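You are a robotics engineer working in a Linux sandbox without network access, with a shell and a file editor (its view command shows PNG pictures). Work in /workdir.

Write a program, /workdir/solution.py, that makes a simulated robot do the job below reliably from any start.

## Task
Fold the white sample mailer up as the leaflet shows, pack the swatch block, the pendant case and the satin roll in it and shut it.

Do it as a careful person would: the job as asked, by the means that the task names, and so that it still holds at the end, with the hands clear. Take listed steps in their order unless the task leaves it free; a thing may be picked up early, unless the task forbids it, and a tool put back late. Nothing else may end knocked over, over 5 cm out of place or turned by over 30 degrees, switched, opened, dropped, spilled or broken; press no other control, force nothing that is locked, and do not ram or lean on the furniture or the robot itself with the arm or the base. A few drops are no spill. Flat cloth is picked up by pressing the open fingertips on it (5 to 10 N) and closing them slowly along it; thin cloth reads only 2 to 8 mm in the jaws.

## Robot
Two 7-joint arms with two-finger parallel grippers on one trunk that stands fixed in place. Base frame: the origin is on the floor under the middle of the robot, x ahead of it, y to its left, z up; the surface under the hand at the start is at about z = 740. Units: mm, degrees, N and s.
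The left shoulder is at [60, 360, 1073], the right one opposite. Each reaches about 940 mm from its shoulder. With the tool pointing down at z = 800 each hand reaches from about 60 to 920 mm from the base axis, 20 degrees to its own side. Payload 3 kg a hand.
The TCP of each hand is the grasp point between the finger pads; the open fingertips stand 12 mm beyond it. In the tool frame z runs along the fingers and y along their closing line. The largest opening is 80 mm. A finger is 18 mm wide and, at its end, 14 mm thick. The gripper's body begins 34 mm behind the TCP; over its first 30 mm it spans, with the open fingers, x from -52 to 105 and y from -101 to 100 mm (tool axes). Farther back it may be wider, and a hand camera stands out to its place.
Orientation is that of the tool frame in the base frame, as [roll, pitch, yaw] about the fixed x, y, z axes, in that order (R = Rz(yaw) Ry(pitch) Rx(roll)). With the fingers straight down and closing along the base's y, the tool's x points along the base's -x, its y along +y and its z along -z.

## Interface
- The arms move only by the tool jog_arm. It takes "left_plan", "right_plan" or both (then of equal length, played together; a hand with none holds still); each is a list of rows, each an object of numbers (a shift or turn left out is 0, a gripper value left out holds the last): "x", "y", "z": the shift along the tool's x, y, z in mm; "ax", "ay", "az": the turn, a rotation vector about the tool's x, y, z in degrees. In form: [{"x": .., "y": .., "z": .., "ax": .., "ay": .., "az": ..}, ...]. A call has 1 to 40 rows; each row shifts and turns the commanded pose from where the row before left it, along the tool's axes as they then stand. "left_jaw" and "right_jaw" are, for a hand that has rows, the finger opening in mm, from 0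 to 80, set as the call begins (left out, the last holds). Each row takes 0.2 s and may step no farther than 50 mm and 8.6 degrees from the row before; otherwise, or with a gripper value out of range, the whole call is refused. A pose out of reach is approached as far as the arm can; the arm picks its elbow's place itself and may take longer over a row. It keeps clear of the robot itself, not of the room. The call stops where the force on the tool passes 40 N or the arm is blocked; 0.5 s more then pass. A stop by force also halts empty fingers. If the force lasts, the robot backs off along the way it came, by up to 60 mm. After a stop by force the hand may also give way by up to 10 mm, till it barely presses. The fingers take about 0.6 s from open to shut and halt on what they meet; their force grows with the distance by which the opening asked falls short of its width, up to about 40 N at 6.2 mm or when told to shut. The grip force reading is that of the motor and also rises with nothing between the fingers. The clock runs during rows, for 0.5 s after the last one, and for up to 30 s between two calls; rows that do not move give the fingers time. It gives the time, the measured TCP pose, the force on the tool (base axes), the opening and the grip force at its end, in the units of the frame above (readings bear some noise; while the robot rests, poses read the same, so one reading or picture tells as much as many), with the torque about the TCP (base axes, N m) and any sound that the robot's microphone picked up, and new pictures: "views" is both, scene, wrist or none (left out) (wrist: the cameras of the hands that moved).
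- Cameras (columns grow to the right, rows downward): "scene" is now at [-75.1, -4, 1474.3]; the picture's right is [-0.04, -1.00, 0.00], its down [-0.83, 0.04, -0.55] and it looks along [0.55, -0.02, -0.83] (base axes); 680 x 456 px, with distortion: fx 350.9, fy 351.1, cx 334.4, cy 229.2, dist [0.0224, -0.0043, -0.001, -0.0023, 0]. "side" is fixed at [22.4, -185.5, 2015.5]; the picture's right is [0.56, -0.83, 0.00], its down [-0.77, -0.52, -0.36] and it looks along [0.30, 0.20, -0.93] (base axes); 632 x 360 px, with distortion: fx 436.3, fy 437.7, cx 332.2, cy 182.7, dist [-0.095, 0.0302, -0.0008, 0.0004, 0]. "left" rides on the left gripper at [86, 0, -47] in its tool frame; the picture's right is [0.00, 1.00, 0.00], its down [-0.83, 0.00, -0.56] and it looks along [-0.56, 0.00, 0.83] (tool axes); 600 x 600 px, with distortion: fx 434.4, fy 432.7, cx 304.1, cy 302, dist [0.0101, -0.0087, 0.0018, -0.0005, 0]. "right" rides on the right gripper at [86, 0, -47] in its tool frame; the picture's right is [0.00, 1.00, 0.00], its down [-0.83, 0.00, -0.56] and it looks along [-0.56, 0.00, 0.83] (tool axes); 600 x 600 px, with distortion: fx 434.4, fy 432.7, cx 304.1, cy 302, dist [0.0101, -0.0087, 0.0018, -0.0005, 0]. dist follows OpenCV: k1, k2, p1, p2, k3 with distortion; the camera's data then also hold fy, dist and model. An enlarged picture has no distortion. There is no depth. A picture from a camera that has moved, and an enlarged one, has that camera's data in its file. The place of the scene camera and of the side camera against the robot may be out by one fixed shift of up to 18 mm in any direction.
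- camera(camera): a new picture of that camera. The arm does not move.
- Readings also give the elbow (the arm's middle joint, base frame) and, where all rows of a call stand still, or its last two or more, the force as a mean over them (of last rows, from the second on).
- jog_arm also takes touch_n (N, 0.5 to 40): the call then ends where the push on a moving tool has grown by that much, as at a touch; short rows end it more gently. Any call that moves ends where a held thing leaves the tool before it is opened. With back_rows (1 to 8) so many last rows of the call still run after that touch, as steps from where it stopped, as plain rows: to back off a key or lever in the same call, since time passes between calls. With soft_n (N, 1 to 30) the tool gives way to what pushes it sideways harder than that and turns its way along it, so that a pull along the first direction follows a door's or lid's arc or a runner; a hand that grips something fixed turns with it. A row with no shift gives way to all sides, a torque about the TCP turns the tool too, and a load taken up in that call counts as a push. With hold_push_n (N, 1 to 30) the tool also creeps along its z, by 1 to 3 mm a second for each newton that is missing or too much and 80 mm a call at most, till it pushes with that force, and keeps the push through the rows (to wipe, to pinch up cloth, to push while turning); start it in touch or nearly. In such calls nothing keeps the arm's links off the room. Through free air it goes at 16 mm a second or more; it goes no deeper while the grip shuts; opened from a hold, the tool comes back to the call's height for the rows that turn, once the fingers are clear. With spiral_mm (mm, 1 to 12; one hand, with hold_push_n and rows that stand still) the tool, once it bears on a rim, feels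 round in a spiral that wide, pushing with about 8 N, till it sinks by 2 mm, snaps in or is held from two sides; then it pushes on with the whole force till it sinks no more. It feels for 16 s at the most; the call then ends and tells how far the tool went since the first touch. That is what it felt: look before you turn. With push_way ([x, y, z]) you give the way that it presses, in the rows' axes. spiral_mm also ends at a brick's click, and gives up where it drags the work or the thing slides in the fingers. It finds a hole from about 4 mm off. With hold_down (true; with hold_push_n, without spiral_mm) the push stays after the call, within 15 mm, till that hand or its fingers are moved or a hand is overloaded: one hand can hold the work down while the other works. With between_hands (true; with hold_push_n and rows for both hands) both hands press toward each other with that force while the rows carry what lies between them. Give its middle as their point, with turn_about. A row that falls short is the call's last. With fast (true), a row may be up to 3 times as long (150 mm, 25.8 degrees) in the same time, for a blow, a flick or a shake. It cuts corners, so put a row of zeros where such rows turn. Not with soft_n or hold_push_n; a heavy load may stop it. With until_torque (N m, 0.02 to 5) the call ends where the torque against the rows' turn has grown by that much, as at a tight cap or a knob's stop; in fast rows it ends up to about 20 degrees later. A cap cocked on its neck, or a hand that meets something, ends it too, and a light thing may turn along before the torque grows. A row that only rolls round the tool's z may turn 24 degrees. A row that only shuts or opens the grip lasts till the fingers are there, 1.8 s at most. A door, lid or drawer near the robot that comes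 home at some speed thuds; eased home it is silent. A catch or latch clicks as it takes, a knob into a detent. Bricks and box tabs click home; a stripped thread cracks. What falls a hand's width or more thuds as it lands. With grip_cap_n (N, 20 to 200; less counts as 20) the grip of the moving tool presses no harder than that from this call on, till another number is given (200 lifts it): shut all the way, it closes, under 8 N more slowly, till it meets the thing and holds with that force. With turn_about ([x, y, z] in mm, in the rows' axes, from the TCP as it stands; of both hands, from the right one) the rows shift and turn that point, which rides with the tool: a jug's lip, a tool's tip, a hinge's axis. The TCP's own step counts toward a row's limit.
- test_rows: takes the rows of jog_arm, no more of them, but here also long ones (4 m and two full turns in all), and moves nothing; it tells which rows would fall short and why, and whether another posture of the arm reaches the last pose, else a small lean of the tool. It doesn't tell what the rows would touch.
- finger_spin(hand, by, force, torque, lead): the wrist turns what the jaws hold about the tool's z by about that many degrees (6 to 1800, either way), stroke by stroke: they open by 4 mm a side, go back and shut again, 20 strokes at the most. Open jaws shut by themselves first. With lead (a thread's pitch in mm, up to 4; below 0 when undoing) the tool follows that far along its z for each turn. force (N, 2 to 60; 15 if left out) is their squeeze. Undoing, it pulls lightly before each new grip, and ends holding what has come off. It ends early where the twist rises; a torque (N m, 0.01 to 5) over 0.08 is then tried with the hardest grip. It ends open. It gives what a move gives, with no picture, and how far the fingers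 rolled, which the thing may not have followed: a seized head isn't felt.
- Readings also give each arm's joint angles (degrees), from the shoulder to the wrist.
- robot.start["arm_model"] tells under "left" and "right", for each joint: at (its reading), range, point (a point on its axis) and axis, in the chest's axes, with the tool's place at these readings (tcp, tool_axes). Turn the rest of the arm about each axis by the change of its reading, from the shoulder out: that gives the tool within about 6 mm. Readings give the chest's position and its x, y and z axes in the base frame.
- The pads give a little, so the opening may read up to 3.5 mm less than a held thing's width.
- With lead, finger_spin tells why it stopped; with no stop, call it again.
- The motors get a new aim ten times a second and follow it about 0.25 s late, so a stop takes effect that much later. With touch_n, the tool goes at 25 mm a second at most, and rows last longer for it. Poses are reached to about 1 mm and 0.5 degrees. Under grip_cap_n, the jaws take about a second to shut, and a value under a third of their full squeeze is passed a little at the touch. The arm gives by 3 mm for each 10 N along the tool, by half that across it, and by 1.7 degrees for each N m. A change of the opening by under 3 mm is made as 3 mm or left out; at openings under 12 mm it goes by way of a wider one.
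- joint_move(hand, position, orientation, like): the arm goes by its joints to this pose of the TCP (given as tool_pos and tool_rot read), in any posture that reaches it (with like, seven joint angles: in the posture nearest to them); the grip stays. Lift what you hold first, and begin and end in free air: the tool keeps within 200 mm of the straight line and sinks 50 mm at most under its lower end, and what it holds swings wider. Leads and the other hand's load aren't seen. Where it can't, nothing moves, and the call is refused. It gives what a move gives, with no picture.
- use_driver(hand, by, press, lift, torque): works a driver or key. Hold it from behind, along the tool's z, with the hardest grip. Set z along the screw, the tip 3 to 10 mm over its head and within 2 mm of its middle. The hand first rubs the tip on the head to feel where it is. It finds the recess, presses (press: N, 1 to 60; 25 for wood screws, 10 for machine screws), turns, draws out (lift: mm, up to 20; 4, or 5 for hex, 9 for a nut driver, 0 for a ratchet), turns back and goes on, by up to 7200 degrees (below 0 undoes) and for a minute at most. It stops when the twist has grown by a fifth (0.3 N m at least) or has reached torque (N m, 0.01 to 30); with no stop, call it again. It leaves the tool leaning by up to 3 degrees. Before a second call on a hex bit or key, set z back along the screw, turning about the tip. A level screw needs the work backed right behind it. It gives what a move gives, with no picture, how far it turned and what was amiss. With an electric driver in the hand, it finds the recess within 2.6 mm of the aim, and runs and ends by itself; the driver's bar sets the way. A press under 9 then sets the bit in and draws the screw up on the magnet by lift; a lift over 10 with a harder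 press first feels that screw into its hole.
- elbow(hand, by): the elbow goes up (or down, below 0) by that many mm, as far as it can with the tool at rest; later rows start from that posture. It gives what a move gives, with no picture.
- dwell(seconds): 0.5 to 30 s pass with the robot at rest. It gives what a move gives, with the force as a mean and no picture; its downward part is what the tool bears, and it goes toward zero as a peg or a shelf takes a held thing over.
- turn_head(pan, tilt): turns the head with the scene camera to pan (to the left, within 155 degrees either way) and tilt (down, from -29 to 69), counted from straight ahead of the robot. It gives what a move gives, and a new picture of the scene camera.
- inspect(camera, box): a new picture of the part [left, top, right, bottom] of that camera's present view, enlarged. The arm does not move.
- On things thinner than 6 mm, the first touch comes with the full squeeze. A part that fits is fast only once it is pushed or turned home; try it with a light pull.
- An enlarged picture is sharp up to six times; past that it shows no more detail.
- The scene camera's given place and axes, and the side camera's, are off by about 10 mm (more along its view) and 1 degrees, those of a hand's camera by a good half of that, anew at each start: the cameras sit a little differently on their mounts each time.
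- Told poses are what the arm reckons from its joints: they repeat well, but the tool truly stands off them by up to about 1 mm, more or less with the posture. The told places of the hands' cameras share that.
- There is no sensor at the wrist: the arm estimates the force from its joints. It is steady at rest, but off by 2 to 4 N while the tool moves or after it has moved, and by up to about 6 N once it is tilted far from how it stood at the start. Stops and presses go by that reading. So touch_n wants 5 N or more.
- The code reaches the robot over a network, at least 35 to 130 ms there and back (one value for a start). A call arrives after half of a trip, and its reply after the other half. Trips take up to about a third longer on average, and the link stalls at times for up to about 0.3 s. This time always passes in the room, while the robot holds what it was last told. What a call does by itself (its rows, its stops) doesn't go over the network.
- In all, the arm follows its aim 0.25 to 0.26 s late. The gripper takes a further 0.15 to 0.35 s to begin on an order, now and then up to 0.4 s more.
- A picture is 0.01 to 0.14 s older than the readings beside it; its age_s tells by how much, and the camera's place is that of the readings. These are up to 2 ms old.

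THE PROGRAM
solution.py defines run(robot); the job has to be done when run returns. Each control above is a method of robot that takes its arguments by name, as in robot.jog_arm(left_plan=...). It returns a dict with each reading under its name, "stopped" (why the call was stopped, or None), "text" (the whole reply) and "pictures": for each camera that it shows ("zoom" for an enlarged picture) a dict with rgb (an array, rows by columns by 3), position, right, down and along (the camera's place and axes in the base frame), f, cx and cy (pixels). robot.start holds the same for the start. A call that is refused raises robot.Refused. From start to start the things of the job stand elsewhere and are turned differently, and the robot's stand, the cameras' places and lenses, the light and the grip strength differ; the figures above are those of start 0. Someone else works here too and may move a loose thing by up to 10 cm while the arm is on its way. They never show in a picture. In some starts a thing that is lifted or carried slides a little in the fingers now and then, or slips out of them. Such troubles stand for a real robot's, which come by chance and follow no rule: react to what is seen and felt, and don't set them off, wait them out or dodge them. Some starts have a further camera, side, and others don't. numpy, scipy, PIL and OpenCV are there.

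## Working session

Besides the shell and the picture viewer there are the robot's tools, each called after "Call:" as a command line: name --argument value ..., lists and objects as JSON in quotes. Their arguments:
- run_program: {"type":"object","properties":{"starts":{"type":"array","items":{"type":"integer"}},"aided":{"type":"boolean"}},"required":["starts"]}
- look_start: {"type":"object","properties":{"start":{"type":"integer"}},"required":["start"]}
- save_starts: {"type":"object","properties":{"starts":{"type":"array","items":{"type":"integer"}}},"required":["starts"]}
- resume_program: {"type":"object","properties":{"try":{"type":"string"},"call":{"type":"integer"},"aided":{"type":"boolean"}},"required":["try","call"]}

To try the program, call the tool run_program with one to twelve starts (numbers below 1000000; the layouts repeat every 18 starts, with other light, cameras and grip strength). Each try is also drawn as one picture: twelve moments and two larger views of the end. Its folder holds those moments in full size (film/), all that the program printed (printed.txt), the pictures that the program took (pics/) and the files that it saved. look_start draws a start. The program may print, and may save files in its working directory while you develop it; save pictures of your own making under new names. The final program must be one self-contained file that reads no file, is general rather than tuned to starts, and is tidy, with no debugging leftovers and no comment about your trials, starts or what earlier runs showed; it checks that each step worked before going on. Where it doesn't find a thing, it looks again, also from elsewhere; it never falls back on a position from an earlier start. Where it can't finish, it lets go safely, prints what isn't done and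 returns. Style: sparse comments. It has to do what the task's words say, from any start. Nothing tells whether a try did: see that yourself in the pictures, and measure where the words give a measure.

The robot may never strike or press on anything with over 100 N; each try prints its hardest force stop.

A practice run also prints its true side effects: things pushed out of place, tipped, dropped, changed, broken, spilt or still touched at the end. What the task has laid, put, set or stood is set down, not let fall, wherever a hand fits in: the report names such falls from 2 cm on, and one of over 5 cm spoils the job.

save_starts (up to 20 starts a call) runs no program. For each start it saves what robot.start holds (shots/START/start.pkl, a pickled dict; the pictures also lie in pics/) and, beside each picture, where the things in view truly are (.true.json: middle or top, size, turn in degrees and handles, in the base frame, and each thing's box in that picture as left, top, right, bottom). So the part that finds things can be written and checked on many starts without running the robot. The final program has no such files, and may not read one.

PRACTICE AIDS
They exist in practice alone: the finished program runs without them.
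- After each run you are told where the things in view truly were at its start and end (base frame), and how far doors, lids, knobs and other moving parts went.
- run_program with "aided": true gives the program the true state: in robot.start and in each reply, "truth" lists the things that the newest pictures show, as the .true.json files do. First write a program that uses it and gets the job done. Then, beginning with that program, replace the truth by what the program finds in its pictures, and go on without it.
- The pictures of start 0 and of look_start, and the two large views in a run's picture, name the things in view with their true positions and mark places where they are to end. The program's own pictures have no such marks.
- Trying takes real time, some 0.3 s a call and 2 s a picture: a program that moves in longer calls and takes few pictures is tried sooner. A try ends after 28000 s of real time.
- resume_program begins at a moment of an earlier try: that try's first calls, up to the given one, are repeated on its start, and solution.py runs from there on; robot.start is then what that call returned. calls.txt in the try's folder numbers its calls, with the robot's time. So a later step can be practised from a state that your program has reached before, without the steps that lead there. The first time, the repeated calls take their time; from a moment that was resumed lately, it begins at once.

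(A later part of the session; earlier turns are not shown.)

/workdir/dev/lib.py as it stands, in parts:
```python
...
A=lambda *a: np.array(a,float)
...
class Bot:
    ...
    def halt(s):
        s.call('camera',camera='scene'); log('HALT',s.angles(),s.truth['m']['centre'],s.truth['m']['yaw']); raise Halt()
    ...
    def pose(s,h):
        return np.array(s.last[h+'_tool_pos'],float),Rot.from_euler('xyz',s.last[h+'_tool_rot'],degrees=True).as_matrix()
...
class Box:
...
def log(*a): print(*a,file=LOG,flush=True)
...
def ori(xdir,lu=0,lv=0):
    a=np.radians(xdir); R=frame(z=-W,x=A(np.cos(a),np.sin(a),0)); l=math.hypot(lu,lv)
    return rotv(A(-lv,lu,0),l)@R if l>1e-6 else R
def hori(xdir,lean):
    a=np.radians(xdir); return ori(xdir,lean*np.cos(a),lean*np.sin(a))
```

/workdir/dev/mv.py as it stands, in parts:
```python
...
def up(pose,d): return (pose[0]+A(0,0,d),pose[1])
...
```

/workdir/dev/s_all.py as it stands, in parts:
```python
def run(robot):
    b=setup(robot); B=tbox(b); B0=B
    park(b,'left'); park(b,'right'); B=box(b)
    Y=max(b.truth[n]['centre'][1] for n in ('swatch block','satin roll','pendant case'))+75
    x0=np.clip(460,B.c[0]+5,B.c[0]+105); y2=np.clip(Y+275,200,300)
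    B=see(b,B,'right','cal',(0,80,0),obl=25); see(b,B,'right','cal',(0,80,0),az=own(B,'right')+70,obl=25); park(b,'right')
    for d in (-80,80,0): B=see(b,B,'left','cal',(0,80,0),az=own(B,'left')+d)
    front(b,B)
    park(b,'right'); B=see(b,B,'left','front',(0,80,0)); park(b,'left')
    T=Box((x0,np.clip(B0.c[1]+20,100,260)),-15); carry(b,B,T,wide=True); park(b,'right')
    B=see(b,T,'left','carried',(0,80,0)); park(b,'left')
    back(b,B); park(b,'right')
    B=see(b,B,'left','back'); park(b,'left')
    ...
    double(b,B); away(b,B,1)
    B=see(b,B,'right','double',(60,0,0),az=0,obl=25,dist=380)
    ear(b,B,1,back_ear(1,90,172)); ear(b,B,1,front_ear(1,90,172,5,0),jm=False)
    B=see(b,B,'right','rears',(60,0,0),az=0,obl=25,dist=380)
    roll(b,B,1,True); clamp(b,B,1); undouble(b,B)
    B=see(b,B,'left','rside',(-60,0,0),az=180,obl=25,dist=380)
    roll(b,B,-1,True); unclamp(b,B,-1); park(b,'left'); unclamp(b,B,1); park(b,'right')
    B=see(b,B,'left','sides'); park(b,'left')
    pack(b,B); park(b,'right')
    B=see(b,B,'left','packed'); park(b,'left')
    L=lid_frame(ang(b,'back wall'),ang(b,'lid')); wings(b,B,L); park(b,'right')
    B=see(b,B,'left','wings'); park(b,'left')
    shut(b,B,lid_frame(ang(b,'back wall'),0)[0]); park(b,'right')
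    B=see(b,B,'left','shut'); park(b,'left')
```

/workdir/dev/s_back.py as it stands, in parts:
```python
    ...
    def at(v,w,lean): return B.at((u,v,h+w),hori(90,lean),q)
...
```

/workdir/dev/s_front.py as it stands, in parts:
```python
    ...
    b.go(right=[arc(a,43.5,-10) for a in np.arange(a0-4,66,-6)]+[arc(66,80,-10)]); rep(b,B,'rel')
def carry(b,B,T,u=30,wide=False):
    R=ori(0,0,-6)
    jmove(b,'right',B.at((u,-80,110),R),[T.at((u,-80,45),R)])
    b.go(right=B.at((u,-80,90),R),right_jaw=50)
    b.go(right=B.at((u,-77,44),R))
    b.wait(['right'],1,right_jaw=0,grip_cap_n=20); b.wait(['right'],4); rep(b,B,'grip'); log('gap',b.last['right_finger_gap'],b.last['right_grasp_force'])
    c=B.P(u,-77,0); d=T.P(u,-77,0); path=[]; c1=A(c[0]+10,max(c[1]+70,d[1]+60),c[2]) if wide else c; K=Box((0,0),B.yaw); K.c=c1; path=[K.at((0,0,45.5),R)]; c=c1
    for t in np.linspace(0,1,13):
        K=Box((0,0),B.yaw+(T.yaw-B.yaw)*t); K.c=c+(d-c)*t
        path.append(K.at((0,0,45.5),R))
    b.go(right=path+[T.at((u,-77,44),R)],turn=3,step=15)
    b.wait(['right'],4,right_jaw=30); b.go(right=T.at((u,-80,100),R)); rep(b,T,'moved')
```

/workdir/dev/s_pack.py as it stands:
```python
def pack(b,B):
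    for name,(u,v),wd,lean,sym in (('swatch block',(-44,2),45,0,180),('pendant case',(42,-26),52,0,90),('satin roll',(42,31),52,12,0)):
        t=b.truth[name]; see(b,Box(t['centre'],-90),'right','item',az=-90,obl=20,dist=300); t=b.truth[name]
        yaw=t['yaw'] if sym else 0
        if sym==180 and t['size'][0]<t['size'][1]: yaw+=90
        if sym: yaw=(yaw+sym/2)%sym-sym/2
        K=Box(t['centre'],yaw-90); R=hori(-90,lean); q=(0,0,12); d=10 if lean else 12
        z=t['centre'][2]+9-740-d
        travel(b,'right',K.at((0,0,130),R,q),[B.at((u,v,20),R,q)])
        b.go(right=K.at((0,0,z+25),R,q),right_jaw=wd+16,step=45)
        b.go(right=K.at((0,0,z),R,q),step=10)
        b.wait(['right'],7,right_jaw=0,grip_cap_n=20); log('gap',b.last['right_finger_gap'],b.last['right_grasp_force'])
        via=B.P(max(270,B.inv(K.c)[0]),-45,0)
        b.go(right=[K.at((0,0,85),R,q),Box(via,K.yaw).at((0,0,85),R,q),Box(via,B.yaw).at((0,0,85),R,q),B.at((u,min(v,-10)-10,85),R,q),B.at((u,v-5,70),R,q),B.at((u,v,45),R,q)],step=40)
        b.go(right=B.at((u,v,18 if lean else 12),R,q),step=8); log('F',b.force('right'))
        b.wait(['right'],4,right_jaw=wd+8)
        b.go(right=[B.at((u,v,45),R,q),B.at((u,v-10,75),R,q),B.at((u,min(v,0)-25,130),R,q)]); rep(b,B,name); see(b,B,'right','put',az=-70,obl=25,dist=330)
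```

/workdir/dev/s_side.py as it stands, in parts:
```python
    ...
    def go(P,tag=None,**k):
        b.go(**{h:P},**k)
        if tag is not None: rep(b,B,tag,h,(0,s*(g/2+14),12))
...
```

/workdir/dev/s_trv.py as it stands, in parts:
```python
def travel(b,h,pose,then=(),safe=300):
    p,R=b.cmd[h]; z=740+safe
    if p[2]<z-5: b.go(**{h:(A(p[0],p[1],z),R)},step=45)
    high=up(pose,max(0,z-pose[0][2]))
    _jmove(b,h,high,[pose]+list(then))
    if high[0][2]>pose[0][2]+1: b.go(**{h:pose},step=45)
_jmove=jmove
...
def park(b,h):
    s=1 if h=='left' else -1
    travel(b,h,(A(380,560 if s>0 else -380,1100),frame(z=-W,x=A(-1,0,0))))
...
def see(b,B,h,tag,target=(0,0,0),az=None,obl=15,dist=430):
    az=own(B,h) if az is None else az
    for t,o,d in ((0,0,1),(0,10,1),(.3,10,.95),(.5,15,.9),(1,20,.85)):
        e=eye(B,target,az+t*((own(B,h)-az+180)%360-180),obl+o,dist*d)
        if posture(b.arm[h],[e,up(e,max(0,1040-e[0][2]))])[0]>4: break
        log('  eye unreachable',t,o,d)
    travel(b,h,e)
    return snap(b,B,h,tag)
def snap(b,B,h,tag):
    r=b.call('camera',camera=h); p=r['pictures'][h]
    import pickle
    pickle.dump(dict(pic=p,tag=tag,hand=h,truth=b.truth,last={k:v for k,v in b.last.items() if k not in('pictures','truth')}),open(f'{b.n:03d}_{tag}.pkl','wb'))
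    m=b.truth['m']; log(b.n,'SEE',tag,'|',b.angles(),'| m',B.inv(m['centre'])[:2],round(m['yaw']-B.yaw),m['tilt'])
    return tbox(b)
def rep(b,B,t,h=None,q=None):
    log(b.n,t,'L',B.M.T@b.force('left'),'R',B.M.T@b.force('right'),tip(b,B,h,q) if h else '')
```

```bash
cd /workdir/dev; cat geo.py viz.py mon.py; ls ../runs | tail -30; ls ../runs/075_start17; ls ../shots/0 ../shots/0/pics; cat ../runs/075_start17/log.txt | head -120
```

```text
# local clearance + IK model (development only)
import pickle, cv2, sys
src=open('/workdir/dev/lib.py').read().replace("LOG=open('log.txt','w')","LOG=sys.stdout")
exec(src); exec(open('/workdir/dev/kin.py').read())
M0=pickle.load(open('/workdir/shots/0/start.pkl','rb'))['arm_model']
ARM={h:Arm(M0[h]) for h in M0}
def ik(h,p,R,q=None,it=60,pull=.15):
    a=ARM[h]; q=(a.q0.copy() if q is None else q.copy())
    for k in range(it):
        pp,RR,P,X=a.fk(q)
        e=np.r_[(p-pp)/300,Rot.from_matrix(R@RR.T).as_rotvec()]
        J=np.vstack([np.cross(X,pp-P).T/300,X.T]); Ji=J.T@np.linalg.inv(J@J.T+1e-4*np.eye(6))
        d=Ji@e
        if k<it-6:
            mid=a.lim.mean(1); half=(a.lim[:,1]-a.lim[:,0])/2
            g=-((q-mid)/half)**7*2; g[2]-=q[2]*.5
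            d+=(np.eye(7)-Ji@J)@g*pull
        n=np.abs(d).max()
        q=np.clip(q+d*min(1,.35/max(n,1e-9)),a.lim[:,0],a.lim[:,1])
        if n<1e-4: break
    pp,RR,_,_=a.fk(q)
    return q,np.linalg.norm(p-pp)+5*np.degrees(Rot.from_matrix(R@RR.T).magnitude())
def ikbest(h,p,R):
    best=None
    for j7 in (-170,-45,80):
        q=ARM[h].q0.copy(); q[6]=np.radians(j7); q,e=ik(h,p,R,q)
        m=margin(h,q)
        if best is None or (e>1,-m)<(best[1]>1,-best[2]): best=(q,e,m)
    return best
def margin(h,q): l=ARM[h].lim; return np.degrees(min((q-l[:,0]).min(),(l[:,1]-q).min()))
def caps(h,q):
    p,R,P,X=ARM[h].fk(q); w=P[5]; e=P[3]; f=X[4]*np.sign(X[4]@(w-e)); y=X[5]*(-1 if h=='left' else 1)
    return [(P[0],P[2],65),(P[2],e,65),(w-f*384,w-f*220,62),(w-f*200+y*60,w+y*82,42),(w+y*40,w+y*82,50),(w,p-R[:,2]*207,48),(p-R[:,2]*150,p-R[:,2]*245,45)]
def cap_pts(c,n=8):
    return np.vstack([np.linspace(a,b,n) for a,b,r in c]),np.concatenate([[r]*n for a,b,r in c])
def armarm(ql,qr):
    a,ra=cap_pts(caps('left',ql)); b,rb=cap_pts(caps('right',qr))
    return (np.linalg.norm(a[:,None]-b[None],axis=2)-ra[:,None]-rb[None]).min()
def hand_boxes(g):
    B=[('body',(-20,20),(-101,101),(-60,-34)),('body',(-28,28),(-101,101),(-110,-60)),('cam',(74,109),(-17,17),(-83,-46)),('stalk',(28,80),(-10,10),(-90,-66)),('bbox',(-52,-28),(-20,20),(-82,-43)),('wrist',(-40,40),(-40,40),(-250,-108))]
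    for s in (1,-1):
        B+=[('tip',(-9,9),tuple(sorted((s*g/2,s*(g/2+14)))),(-6,12)),('fing',(-10,10),tuple(sorted((s*(g/2+2),s*(g/2+19)))),(-15,-6)),('fing',(-10,10),tuple(sorted((s*(g/2+2),s*(g/2+25)))),(-35,-15))]
    return [(n,A(*[np.mean(r) for r in (x,y,z)]),A(*[(r[1]-r[0])/2 for r in (x,y,z)])) for n,x,y,z in B]
CORN=np.array([[i,j,k] for i in(-1,1) for j in(-1,1) for k in(-1,1)],float)
def sdf(P,c,h):
    d=np.abs(P-c)-h; return np.linalg.norm(np.maximum(d,0),axis=1)+np.minimum(d.max(1),0)
def hand_pts(g):
    out=[]
    for n,c,h in hand_boxes(g):
        ax=[np.linspace(-k,k,max(2,int(2*k/12)+1)) for k in h]
        G=np.stack(np.meshgrid(*ax),-1).reshape(-1,3); out.append(c+G[(np.abs(np.abs(G)-h)<1e-6).any(1)])
    return np.vstack(out)
def hand_vs(pose,g,P,skip=()):
    p,R=pose; Q=(P-p)@R
    return min((sdf(Q,c,h).min(),n) for n,c,h in hand_boxes(g) if n not in skip)
def hand_table(pose,g,z=740,skip=('tip',)):
    p,R=pose
    return min((((c+CORN*h)@R.T+p)[:,2].min()-z,n) for n,c,h in hand_boxes(g) if n not in skip)
def hand_hand(a,ga,b,gb): return hand_vs(a,ga,hand_pts(gb)@b[1].T+b[0])
# panels: name -> parent, hinge point, axis, polygon (flat coordinates)
def mir(P,su=1,sv=1): return [(u*su,v*sv) for u,v in P]
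EAR=[(104.7,73.6),(167,73.7),(171.3,78),(171.3,106),(146,118.5),(104.7,122)]
WING=[(97.3,257),(140.5,241.5),(140.5,185.5),(133,168),(125,153),(118,141),(111,133),(103,128),(97.3,127)]
def rc(u0,u1,v0,v1): return [(u0,v0),(u1,v0),(u1,v1),(u0,v1)]
PAN={'base':(None,None,None,rc(-108,108,-71.5,71.5)),'F':('base',(0,-71.5),-U,rc(-104.7,104.7,-123.5,-71.5)),'B':('base',(0,71.5),U,rc(-104.7,104.7,71.5,124.3)),
 'lid':('B',(0,124.3),U,rc(-97.3,97.3,124.3,263.5)),'tuck':('lid',(0,263.5),U,rc(-92,92,263.5,310))}
for c,s in (('R',1),('L',-1)):
    PAN.update({c+'fe':('F',(s*104.7,0),-s*V,mir(EAR,s,-1)),c+'be':('B',(s*104.7,0),-s*V,mir(EAR,s)),c+'w':('lid',(s*97.3,0),-s*V,mir(WING,s)),
     c+'o':('base',(s*108,0),-s*V,mir(rc(108,161,-72.7,72.7),s)),c+'t':(c+'o',(s*161,0),-s*V,mir(rc(161,168,-70,70),s)),c+'i':(c+'t',(s*168,0),-s*V,mir([(168,-69),(218,-66),(218,66),(168,69)],s))})
def xf(n,ang):
    par,h,ax,_=PAN[n]
    if par is None: return np.eye(3),np.zeros(3)
    R0,t0=xf(par,ang); R=rotv(ax,ang.get(n,0)); h=A(*h,1.5)
    return R0@R,R0@(h-R@h)+t0
def mp(n,ang,u,v,w=1.5): R,t=xf(n,ang); return R@A(u,v,w)+t
def _samp(poly,s=5):
    P=np.array(poly,float); out=[np.linspace(a,b,int(np.linalg.norm(b-a)/s)+2) for a,b in zip(P,np.roll(P,-1,0))]
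    G=np.stack(np.meshgrid(np.arange(P[:,0].min(),P[:,0].max(),9),np.arange(P[:,1].min(),P[:,1].max(),9)),-1).reshape(-1,2)
    G=G[[cv2.pointPolygonTest(P.astype(np.float32),tuple(map(float,g)),False)>0 for g in G]]
    Q=np.vstack(out+[G]); return np.c_[Q,np.full(len(Q),1.5)]
SAMP={n:_samp(PAN[n][3]) for n in PAN}
def card_pts(B,ang):
    o={}
    for n in PAN:
        R,t=xf(n,ang); o[n]=(SAMP[n]@R.T+t)@B.M.T+B.c
    return o
def hand_card(pose,g,C,skip=('tip',)):
    d,n=min((hand_vs(pose,g,P,skip),n) for n,P in C.items()); return d[0]-1.5,d[1]+'/'+n
def arm_card(h,q,C):
    a,r=cap_pts(caps(h,q)); P=np.vstack(list(C.values()))[::3]
    return (np.linalg.norm(a[:,None]-P[None],axis=2)-r[:,None]).min()
PLACES=[(330,180),(430,200),(545,290),(510,260),(420,290)]
def check(tag,yaw,ang,L=None,Rr=None,places=PLACES):
    # L,Rr: (point,R,toolpoint,gap) in box frame
    s=tag+' '; B=Box((400,200),yaw); C=card_pts(B,ang); H={h:x for h,x in (('left',L),('right',Rr)) if x}
    for h,x in H.items():
        P=B.at(*x[:3]); s+='| %s tab %.0f %s card %.0f %s '%(h[0],*hand_table(P,x[3]),*hand_card(P,x[3],C))
    if len(H)==2: s+='| hh %.0f %s '%hand_hand(B.at(*L[:3]),L[3],B.at(*Rr[:3]),Rr[3])
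    for c in places:
        B=Box(c,yaw); Q={h:ikbest(h,*B.at(*x[:3])) for h,x in H.items()}
        s+='\n    '+str(c)+' '.join(f" {h[0]} {np.degrees(q).round().astype(int)} {'OUT %.0f'%e if e>1 else ''} card {arm_card(h,q,card_pts(B,ang)):.0f}" for h,(q,e,m) in Q.items())
        if len(H)==2: s+=' aa %.0f'%armarm(Q['left'][0],Q['right'][0])
    print(s)
LAY=[(375,82,-62),(381,93,-75),(439,222,-123),(355,95,-101),(510,163,-108),(424,171,-112),(379,141,-79),(420,278,-95),(387,131,-116),(466,50,-101),(397,76,-79),(411,187,-75),(392,53,-113),(392,124,-78),(397,158,-80),(325,29,-87),(457,211,-110),(546,253,-38)]
def seq(B,steps,verbose=False):
    # steps: list of (ang,{hand:(p,R,pt,gap)}); returns worst margins
    res=dict(lim=1e9,aa=1e9,hh=1e9,card=1e9,tab=1e9,arm=1e9); Q={}
    for h in ('left','right'):
        P=[B.at(*s[1][h][:3]) for s in steps if h in s[1]]
        if not P: continue
        best=None
        for j7 in (-170,-45,80):
            q=np.radians([20,10,0,125,0,50,j7]); qs=[]; m=1e9
            for p in P:
                q,e=ik(h,*p,q,it=40); qs.append(q); m=min(m,margin(h,q)-e)
            if best is None or m>best[0]: best=(m,qs)
        Q[h]=iter(best[1]); res['lim']=min(res['lim'],best[0]); res['lim'+h[0]]=best[0]
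    for ang,H in steps:
        C=card_pts(B,ang); q={h:next(Q[h]) for h in H}; o=''
        for h,x in H.items():
            P=B.at(*x[:3]); t=hand_table(P,x[3]); c=hand_card(P,x[3],C); ac=arm_card(h,q[h],C)
            res['tab']=min(res['tab'],t[0]); res['card']=min(res['card'],c[0]); res['arm']=min(res['arm'],ac)
            o+=f' {h[0]} {np.degrees(q[h]).round().astype(int)} tab {t[0]:.0f} {t[1]} card {c[0]:.0f} {c[1]} arm {ac:.0f}|'
        if len(H)==2:
            hh=hand_hand(B.at(*H['left'][:3]),H['left'][3],B.at(*H['right'][:3]),H['right'][3]); aa=armarm(q['left'],q['right'])
            res['hh']=min(res['hh'],hh[0]); res['aa']=min(res['aa'],aa); o+=f' hh {hh[0]:.0f} {hh[1]} aa {aa:.0f}'
        if verbose: print('   ',{k:round(v) for k,v in ang.items()},o)
    return ' '.join(f'{k} {v:.0f}' for k,v in res.items() if v<1e8)
def armarm_(a,b):
    return np.linalg.norm(np.linspace(a[0],a[1],12)[:,None]-np.linspace(b[0],b[1],12)[None],axis=2).min()-a[2]-b[2]
_aa=armarm
def hand_arm(h,q,ho,qo):
    p,R,_,_=ARM[h].fk(q); a,r=cap_pts(caps(ho,qo)); Q=(a-p)@R
    return min((sdf(Q,c,hh)-r).min() for n,c,hh in hand_boxes(80) if n!='wrist')
def armarm(ql,qr): return min(_aa(ql,qr),hand_arm('left',ql,'right',qr),hand_arm('right',qr,'left',ql))
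import numpy as np, json, cv2, glob
from PIL import Image
def load(f):
    d=json.load(open(f.replace('.png','.json'))); d={k:(np.array(v) if isinstance(v,list) else v) for k,v in d.items()}; d['rgb']=np.array(Image.open(f).convert('RGB')); return d
def project(p,X):
    X=np.asarray(X,float)-p['position']; z=X@p['along']; x=X@p['right']/z; y=X@p['down']/z
    if 'dist' in p:
        k1,k2,p1,p2,k3=p['dist']; r=x*x+y*y; g=1+k1*r+k2*r*r+k3*r**3
        x,y=x*g+2*p1*x*y+p2*(r+2*x*x),y*g+p1*(r+2*y*y)+2*p2*x*y
    return np.stack([p['f']*x+p['cx'],p.get('fy',p['f'])*y+p['cy']],-1)
def rect(p,c,u,v,ur,vr,s):
    U,V=np.meshgrid(np.arange(ur[0],ur[1],1/s),np.arange(vr[1],vr[0],-1/s))
    q=project(p,c+U[...,None]*u+V[...,None]*v).astype(np.float32)
    return cv2.remap(p['rgb'],q[...,0],q[...,1],cv2.INTER_CUBIC)
import sys,glob
from PIL import Image
fs=sys.argv[2:]; H=int(sys.argv[1]); im=[Image.open(f).convert('RGB') for f in fs]; im=[m.resize((m.width*H//m.height,H)) for m in im]
n=len(im); c=n if n<=3 else (n+1)//2 if n<=8 else 4; w=max(m.width for m in im)
o=Image.new('RGB',(w*c,H*((n+c-1)//c)))
for i,m in enumerate(im): o.paste(m,(i%c*w,i//c*H))
o.save('/workdir/pics/a.png')
050_start3
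051_start3
052_start3
053_start3
054_start3
055_start3
056_start3
057_start3
058_start3
059_start3
060_start3
061_start11
062_start11
063_start11
064_start11
065_start11
066_start11
067_start11
068_start11
068_start17
069_start11
069_start17
070_start11
071_start11
072_start11
073_start11
074_start11
075_start15
075_start17
075_start2
005_cal.pkl
007_cal.pkl
010_cal.pkl
012_cal.pkl
014_cal.pkl
038_front.pkl
052_carried.pkl
086_back.pkl
100_carried.pkl
110_braced.pkl
127_lears.pkl
146_double.pkl
163_rears.pkl
202_rside.pkl
238_sides.pkl
242_item.pkl
calls.txt
film
film.png
log.txt
pics
printed.txt
seen.jsonl
solution.py
../shots/0:
pics
start.pkl

../shots/0/pics:
000_left.json
000_left.png
000_left.true.json
000_right.json
000_right.png
000_right.true.json
000_scene.json
000_scene.png
000_scene.true.json
000_side.json
000_side.png
000_side.true.json
5 SEE cal |  | m [0. 0.] 0 0
  eye unreachable 0 0 1
  eye unreachable 0 10 1
7 SEE cal |  | m [0. 0.] 0 0
10 SEE cal |  | m [0. 0.] 0 0
12 SEE cal |  | m [0. 0.] 0 0
14 SEE cal |  | m [0. 0.] 0 0
hold [ 1.6  3.5 26.5]
  feel right 1 [ 0.2 -0.6  0.3] [ 1.1 -3.5  7.8]
edge -123.36906020405871
28 45 L [ 3.   2.5 26.5] R [  1.7 -13.6   1.8] [  41.1 -110.8   33.2]
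32 end L [ 2.3 -1.6  0.8] R [-0.2 -0.8  5.8] [ 40.6 -36.7  31.6]
33 rel L [-0.1 -2.3 -0.2] R [-0.2  0.7 -0.4] 
38 SEE front | F=77 | m [-0.9 15.8] 2 0
45 grip L [ 1.9 -1.9  0.9] R [-0.1 -0.7  1.4] 
gap 2.7 20.9
48 moved L [ 0.6 -2.3 -0.5] R [ 0.8 -0.4  0. ] 
52 SEE carried | F=77 | m [-0.7 -1.2] 0 0
hold [-1.7 -4.3 20.4]
  feel left 1 [-0.2  0.7  0.2] [-3.4 -4.1  6.9]
table 0.15749396800129034
66 edge L [ 0.4  1.8 -0.9] R [-1.7 -2.8 22.8] [ -0.2 310.7   1.3]
69 off L [ 1.  -3.9  0. ] R [-1.6 -2.9 23. ] [ -0.2 313.8  41.1]
74 71 L [-2.5 -0.   1.5] R [-1.7 -2.8 22.8] [ -0.5 139.1 194.5]
75 70 L [-0.5  0.8 -0.3] R [-2.4 -2.3 23.2] [ -0.3 100.3  76.8]
76 hop L [ 0.  -0.5  1.8] R [-2.1 -3.1 23.4] [  0.3 112.5  45.6]
77 124 L [-0.5  2.6  6. ] R [-1.7 -1.6 22.5] [ 0.8 51.2 36.6]
78 end L [-1.3  1.3  4.7] R [-1.8 -1.2 22.4] [ 1.  45.1 32. ]
79 rel L [ 1.5 -2.   1. ] R [-1.2 -1.3 21.6] 
81 free L [ 1.2 -0.6  0.4] R [0.4 0.5 0.9] [  0.1 217.5 148.7]
86 SEE back | B=67 F=76 | m [ 0.3 -1. ] 0 0
93 grip L [ 1.8 -1.8  0.6] R [-1.  -0.7  1.9] 
gap 2.7 19.8
96 moved L [2.6 1.3 0.5] R [0.3 0.3 0.4] 
100 SEE carried | B=60 F=77 | m [ 1. -1.] 0 0
hold [-2.7  0.6 17.8]
110 SEE braced | B=60 F=77 | m [0. 0.] 0 0
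115 ear L [ 0.8  1.3 -0.4] R [-2.   0.3 19.6] [-134.1   47.8   52. ]
116 ear L [ 1.9  0.4 -0.1] R [-1.8  0.2 19.6] [-80.7  41.1  47.3]
117 ear L [ 2.5 -0.7 -0.1] R [-2.1 -0.2 20. ] [-55.4  71.3  28.5]
118 rel L [ 2.2  0.5 -0.3] R [-1.6  0.2 19.9] 
120 ear L [ 2.6 -1.5  0.2] R [-1.4 -0.4 21.6] [-140.1  -53.2   39.3]
121 ear L [-0.9 -0.7 -0.5] R [-1.3 -0.5 21.3] [-91.6 -32.6  45.7]
122 ear L [2.5 0.9 0.2] R [-1.4 -0.1 21.2] [-53.9 -64.   35.6]
123 rel L [1.8 0.8 0.4] R [-0.9 -0.4 21.8] 
127 SEE lears | B=57 F=70 Lfe=87 | m [0. 0.] 0 0
132 touch L [ 2.2 -0.9  2. ] R [-1.2 -0.2 21.2] [-105.9   12.6   68.3]
133 drag L [ 2.8 -2.   8.7] R [-1.5  0.1 21. ] [-105.7   -3.7   61.4]
134 73 L [ 0.6 -4.2 21.8] R [-2.   0.8 20.7] [-105.6   -2.8   59.1]
135 66 L [-2.3 -3.8 21.8] R [-1.9  0.6 20.7] [-104.    -2.1   57.3]
136 59 L [-0.2 -5.5 22.9] R [-2.3  1.1 20.3] [-101.6   -1.8   55.7]
137 52 L [-0.8 -5.1 22.7] R [-1.9  0.8 20.8] [-100.2   -0.9   53.8]
138 45 L [-3.5 -2.4 21.8] R [-1.7  0.5 20.8] [-98.6  -0.1  52. ]
139 38 L [-2.3 -3.6 23.1] R [-1.6  0.5 20.9] [-96.8   0.4  49.9]
140 hold L [ 0.9 -2.2 22.3] R [-1.6  0.4 20.9] [-95.7   0.8  49.1]
146 SEE double | B=90 F=90 Lbe=102 Lfe=101 lid=-35 | m [ 1. -0.] 0 0
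151 ear L [ 1.9 -1.7 20.9] R [2.  0.3 2.7] [134.7  24.6  31.8]
152 ear L [ 1.9 -2.1 21.3] R [ 0.5 -1.2  0. ] [81.3 19.  29.4]
153 ear L [ 1.8 -1.8 20.7] R [ 2.3 -3.1  2.9] [56.4 54.5 28.9]
154 rel L [ 2.  -2.  21.1] R [ 1.  -1.4 -0.6] 
156 ear L [ 2.1 -0.5 21.1] R [ 1.5 -2.8  0.6] [141.2 -42.1  33.1]
157 ear L [ 2.2 -0.8 21.4] R [ 2.2 -0.2  1.1] [ 91.9 -20.8  33.4]
158 ear L [ 2.1 -0.5 20.9] R [1.7 2.7 1. ] [ 55.  -54.3  33.3]
159 rel L [ 1.8 -2.1 22.4] R [-0.7 -0.4  0.4] 
163 SEE rears | B=91 F=91 Lbe=104 Lfe=102 lid=-37 Rbe=89 Rfe=88 | m [0. 1.] -1 0
  feel right 1 [-0.3  0.5  0.5] [ 4.1 -2.9 10. ]
table 0.5298760885634692
171 pre L [ 2.1 -0.5 21.1] R [ 3.3 -1.1  2.9] [218.2   0.1   0.4]
172 lift L [ 1.8 -0.3 20.7] R [ 8.7 -2.2  0.5] [206.2   0.7  37.6]
173 low L [ 1.6 -0.9 21.5] R [ 0.2 -0.5  1.4] [226.    0.4   0.8]
174 38 L [ 1.8  0.2 20.7] R [ 4.5 -1.3  1.5] [188.2   0.1  61.6]
175 76 L [ 1.9 -0.1 21.2] R [ 2.6 -0.8  2.8] [132.   -0.   99.3]
177 100 L [ 1.4 -0.4 22.5] R [ 3.1 -2.6  2.7] [ 90.3   0.2 100.4]
178 150 L [ 2.1 -0.3 22.6] R [2.1 0.4 3.7] [64.4  0.3 80.5]
179 182 L [ 1.8 -0.2 22.5] R [1.9 0.4 7.2] [58.1  0.1 54.5]
187 pinch L [ 2.7 -0.1 22.6] R [-1.1 -1.6  1.2] [83.3  0.3 19.6]
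gap 9.2 11.3
188 press L [ 2.1  1.2 22. ] R [ 6.1 -3.8 21.1] [104.3   2.5  11.7]
SOUND None None
189 press L [ 1.9  1.5 21.6] R [ 7.5 -5.8 24.9] [103.    2.7  10.1]
SOUND click, click None
198 undouble L [3.5 0.9 0.3] R [ 4.3 -0.5 17.1] 
202 SEE rside | B=89 F=91 lid=-20 Rbe=90 Rfe=90 Ri=91 Ro=90 Rt=89 | m [-3.1  2.9] 0 0
  feel left 1 [-0.3  0.4  0.4] [ 2.1 -1.5  7.5]
table 0.40571776011790917
210 pre L [-0.4  0.8  0.1] R [-1.4  1.6 16.2] [-218.7    8.     0.6]
211 lift L [-5.   2.5  1.5] R [ 1.8  0.5 18. ] [-206.5    8.1   39.1]
212 low L [2.  0.  3.7] R [ 3.9 -4.2 20.6] [-226.     7.9    0.1]
213 38 L [-0.8  1.3  0.4] R [ 1.   0.3 16.5] [-189.3    8.3   63. ]
214 76 L [0.1 2.  1.6] R [ 0.9 -0.2 16. ] [-133.3    8.3   99.6]
216 100 L [ 1.3 -0.4 -0.1] R [ 3.3 -2.1 19.6] [-91.1   8.3  99.5]
217 150 L [-0.6  0.1  1.9] R [ 2.  -1.6 18.3] [-65.1   8.4  79.6]
218 182 L [1.4 0.3 2.9] R [ 1.1 -0.9 16.4] [-58.3   8.3  53.4]
226 pinch L [0.4 1.8 1.1] R [-0.6 -0.6 19.2] [-85.7   7.8  19.9]
gap 9.2 16.1
227 press L [-0.3 -3.  17.7] R [-1.4  1.  17.5] [-106.4   10.    10.6]
SOUND click, click None
228 press L [ 1.9 -3.4 24.7] R [-1.5  1.3 17.3] [-105.8   10.     9.8]
SOUND None None
238 SEE sides | B=89 F=90 Lfe=90 Li=88 Lo=90 Lt=91 lid=-19 Rt=90 | m [0. 0.] 0 0
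242 SEE item | Lfe=90 Lt=91 lid=-19 Rbe=90 Rfe=90 Ri=89 Ro=90 Rt=90 | m [-351.   50.] -1 0
  jmove right margin -61 None [29.4, 0.4, 5.0, 122.7, 0.2, 57.1, 39.2]
gap 44.3 18.2
  SHORT right 65.1 ['time: 448.9', 'right hand out of reach, approached as far as the arm can: row 13 (row 13: the arm is stretched; short by 5.0 mm and 0.0 degrees)']
HALT B=89 F=90 Lfe=90 Li=88 Lo=90 Lt=91 lid=-19 Rfe=90 Ri=89 Ro=90 Rt=90 [554.0, 295.0, 741.0] -91.0
```

View /workdir/start0/pics/000_scene.png

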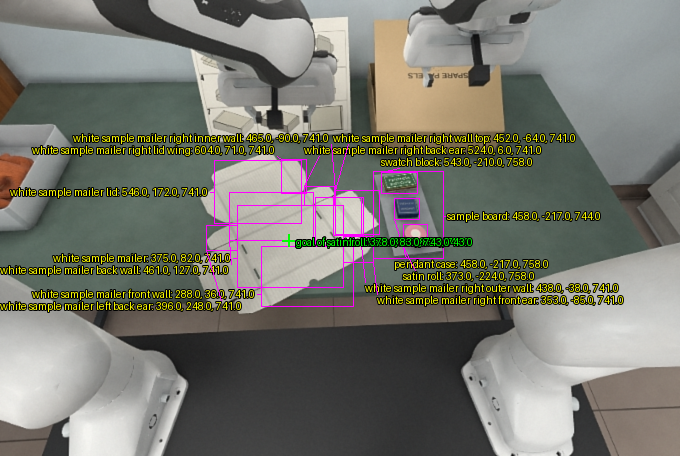

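```bash
cd /workdir/runs; for d in 075_*; do ls -l --time-style=full-iso $d | awk '{print $7,$9}' | sort | sed -n '2p;$p'; tail -3 $d/calls.txt; done; tail -12 075_start15/log.txt; tail -5 075_start2/log.txt; cat 075_start2/printed.txt | tail -5; nproc; free -g
```

```text
00:00:00.000000000 calls.txt
01:37:03.518959258 film
237 435.4 s joint_move
238 435.5 s camera
239 437.5 s joint_move
00:00:00.000000000 calls.txt
01:37:15.426959693 film
248 445.4 s jog_arm
249 448.9 s jog_arm
250 449.0 s camera
00:00:00.000000000 calls.txt
01:31:29.274947041 film
17 28.2 s jog_arm
18 29.2 s jog_arm
19 31.1 s jog_arm
226 pinch L [-1.7  0.6  2.1] R [-3.3 -2.1 20.9] [-84.1   8.6  20.1]
gap 11.1 14.1
227 press L [-4.7 -1.7 20.1] R [-3.8  0.1 17.3] [-105.8    8.8   10.3]
SOUND click, click None
228 press L [-3.3 -3.5 23.3] R [-3.8 -1.1 20. ] [-105.3    9.     9.7]
SOUND None None
238 SEE sides | B=89 F=90 Lfe=90 Li=88 Lo=90 Lt=91 lid=-16 Rt=92 tuck=-6 | m [0. 0.] 0 0
  eye unreachable 0 0 1
  eye unreachable 0 10 1
  eye unreachable 0.3 10 0.95
  eye unreachable 0.5 15 0.9
  eye unreachable 1 20 0.85
7 SEE cal |  | m [0. 0.] 0 0
10 SEE cal |  | m [0. 0.] 0 0
12 SEE cal |  | m [0. 0.] 0 0
14 SEE cal |  | m [0. 0.] 0 0
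hold [-0.5  6.3 24.2]
           ~~~~~~~~~~~~^^
Refused: it found no way there; nothing moved
2
               total        used        free      shared  buff/cache   available
Mem:               3           0           3           0           0           3
Swap:              0           0           0
```

```bash
cd /workdir/dev; cp s_*.py old/; python3 - <<'E'
import re
s=open('s_trv.py').read()
s=s.replace('''    high=up(pose,max(0,z-pose[0][2]))
    _jmove(b,h,high,[pose]+list(then))
    if high[0][2]>pose[0][2]+1: b.go(**{h:pose},step=45)''','''    high=up(pose,max(0,z-pose[0][2])); s=1 if h=='left' else -1
    for k,t in enumerate((0,.25,.5,.75)):
        via=(high[0]+t*(A(450,s*250,high[0][2])-high[0]),high[1])
        try: _jmove(b,h,via,[pose]+list(then)); break
        except b.r.Refused as e: log('  refused',h,t,via[0],e)
    else: b.halt()
    if k: b.go(**{h:[high,pose]},step=45)
    elif high[0][2]>pose[0][2]+1: b.go(**{h:pose},step=45)''')
open('s_trv.py','w').write(s)
s=open('s_front.py').read()
s=s.replace("def carry(b,B,T,u=30,wide=False):\n    R=ori(0,0,-6)","def carry(b,B,T,u=30,wide=False,v=-77):\n    R=ori(0,0,-6 if v<-75 else 0)").replace("(u,-77,","(u,v,").replace("(u,-80,","(u,v-3,")
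open('s_front.py','w').write(s)
s=open('s_all.py').read()
s=s.replace("x0=np.clip(460,B.c[0]+5,B.c[0]+105)","x0=np.clip(460,B.c[0]-15,B.c[0]+105)")
s=s.replace("    pack(b,B); park","""    if np.hypot(B.c[0]-60,B.c[1]+44+360)>770:
        T=Box((B.c[0],Y+150),-90); carry(b,B,T,v=-71.5); park(b,'right'); B=see(b,T,'left','carried'); park(b,'left')
    pack(b,B); park""")
open('s_all.py','w').write(s)
s=open('s_pack.py').read()
s=s.replace("t=b.truth[name]; see(b,Box(t['centre'],-90),'right','item',az=-90,obl=20,dist=300); t=b.truth[name]","t=b.truth[name]; K=Box(t['centre'],-90); travel(b,'right',K.at((0,0,170),hori(-90,0))); snap(b,B,'right','item'); t=b.truth[name]")
s=s.replace("travel(b,'right',K.at((0,0,130),R,q),[B.at((u,v,20),R,q)])","b.go(right=K.at((0,0,110),R,q),step=45); snap(b,B,'right','near')")
s=s.replace("rep(b,B,name); see(b,B,'right','put',az=-70,obl=25,dist=330)","b.go(right=B.at((0,-10,170),hori(-90,0))); snap(b,B,'right','put')")
s=s.replace("b.go(right=B.at((u,v,18","snap(b,B,'right','held'); b.go(right=B.at((u,v,18")
open('s_pack.py','w').write(s)
E
./mk.sh s_front.py s_back.py s_side.py s_pack.py s_lid.py s_trv.py s_all.py; grep -n "def carry" -A12 s_front.py
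```

```text
23:def carry(b,B,T,u=30,wide=False,v=-77):
24-    R=ori(0,0,-6 if v<-75 else 0)
25-    jmove(b,'right',B.at((u,v-3,110),R),[T.at((u,v-3,45),R)])
26-    b.go(right=B.at((u,v-3,90),R),right_jaw=50)
27-    b.go(right=B.at((u,v,44),R))
28-    b.wait(['right'],1,right_jaw=0,grip_cap_n=20); b.wait(['right'],4); rep(b,B,'grip'); log('gap',b.last['right_finger_gap'],b.last['right_grasp_force'])
29-    c=B.P(u,v,0); d=T.P(u,v,0); path=[]; c1=A(c[0]+10,max(c[1]+70,d[1]+60),c[2]) if wide else c; K=Box((0,0),B.yaw); K.c=c1; path=[K.at((0,0,45.5),R)]; c=c1
30-    for t in np.linspace(0,1,13):
31-        K=Box((0,0),B.yaw+(T.yaw-B.yaw)*t); K.c=c+(d-c)*t
32-        path.append(K.at((0,0,45.5),R))
33-    b.go(right=path+[T.at((u,v,44),R)],turn=3,step=15)
34-    b.wait(['right'],4,right_jaw=30); b.go(right=T.at((u,v-3,100),R)); rep(b,T,'moved')
```

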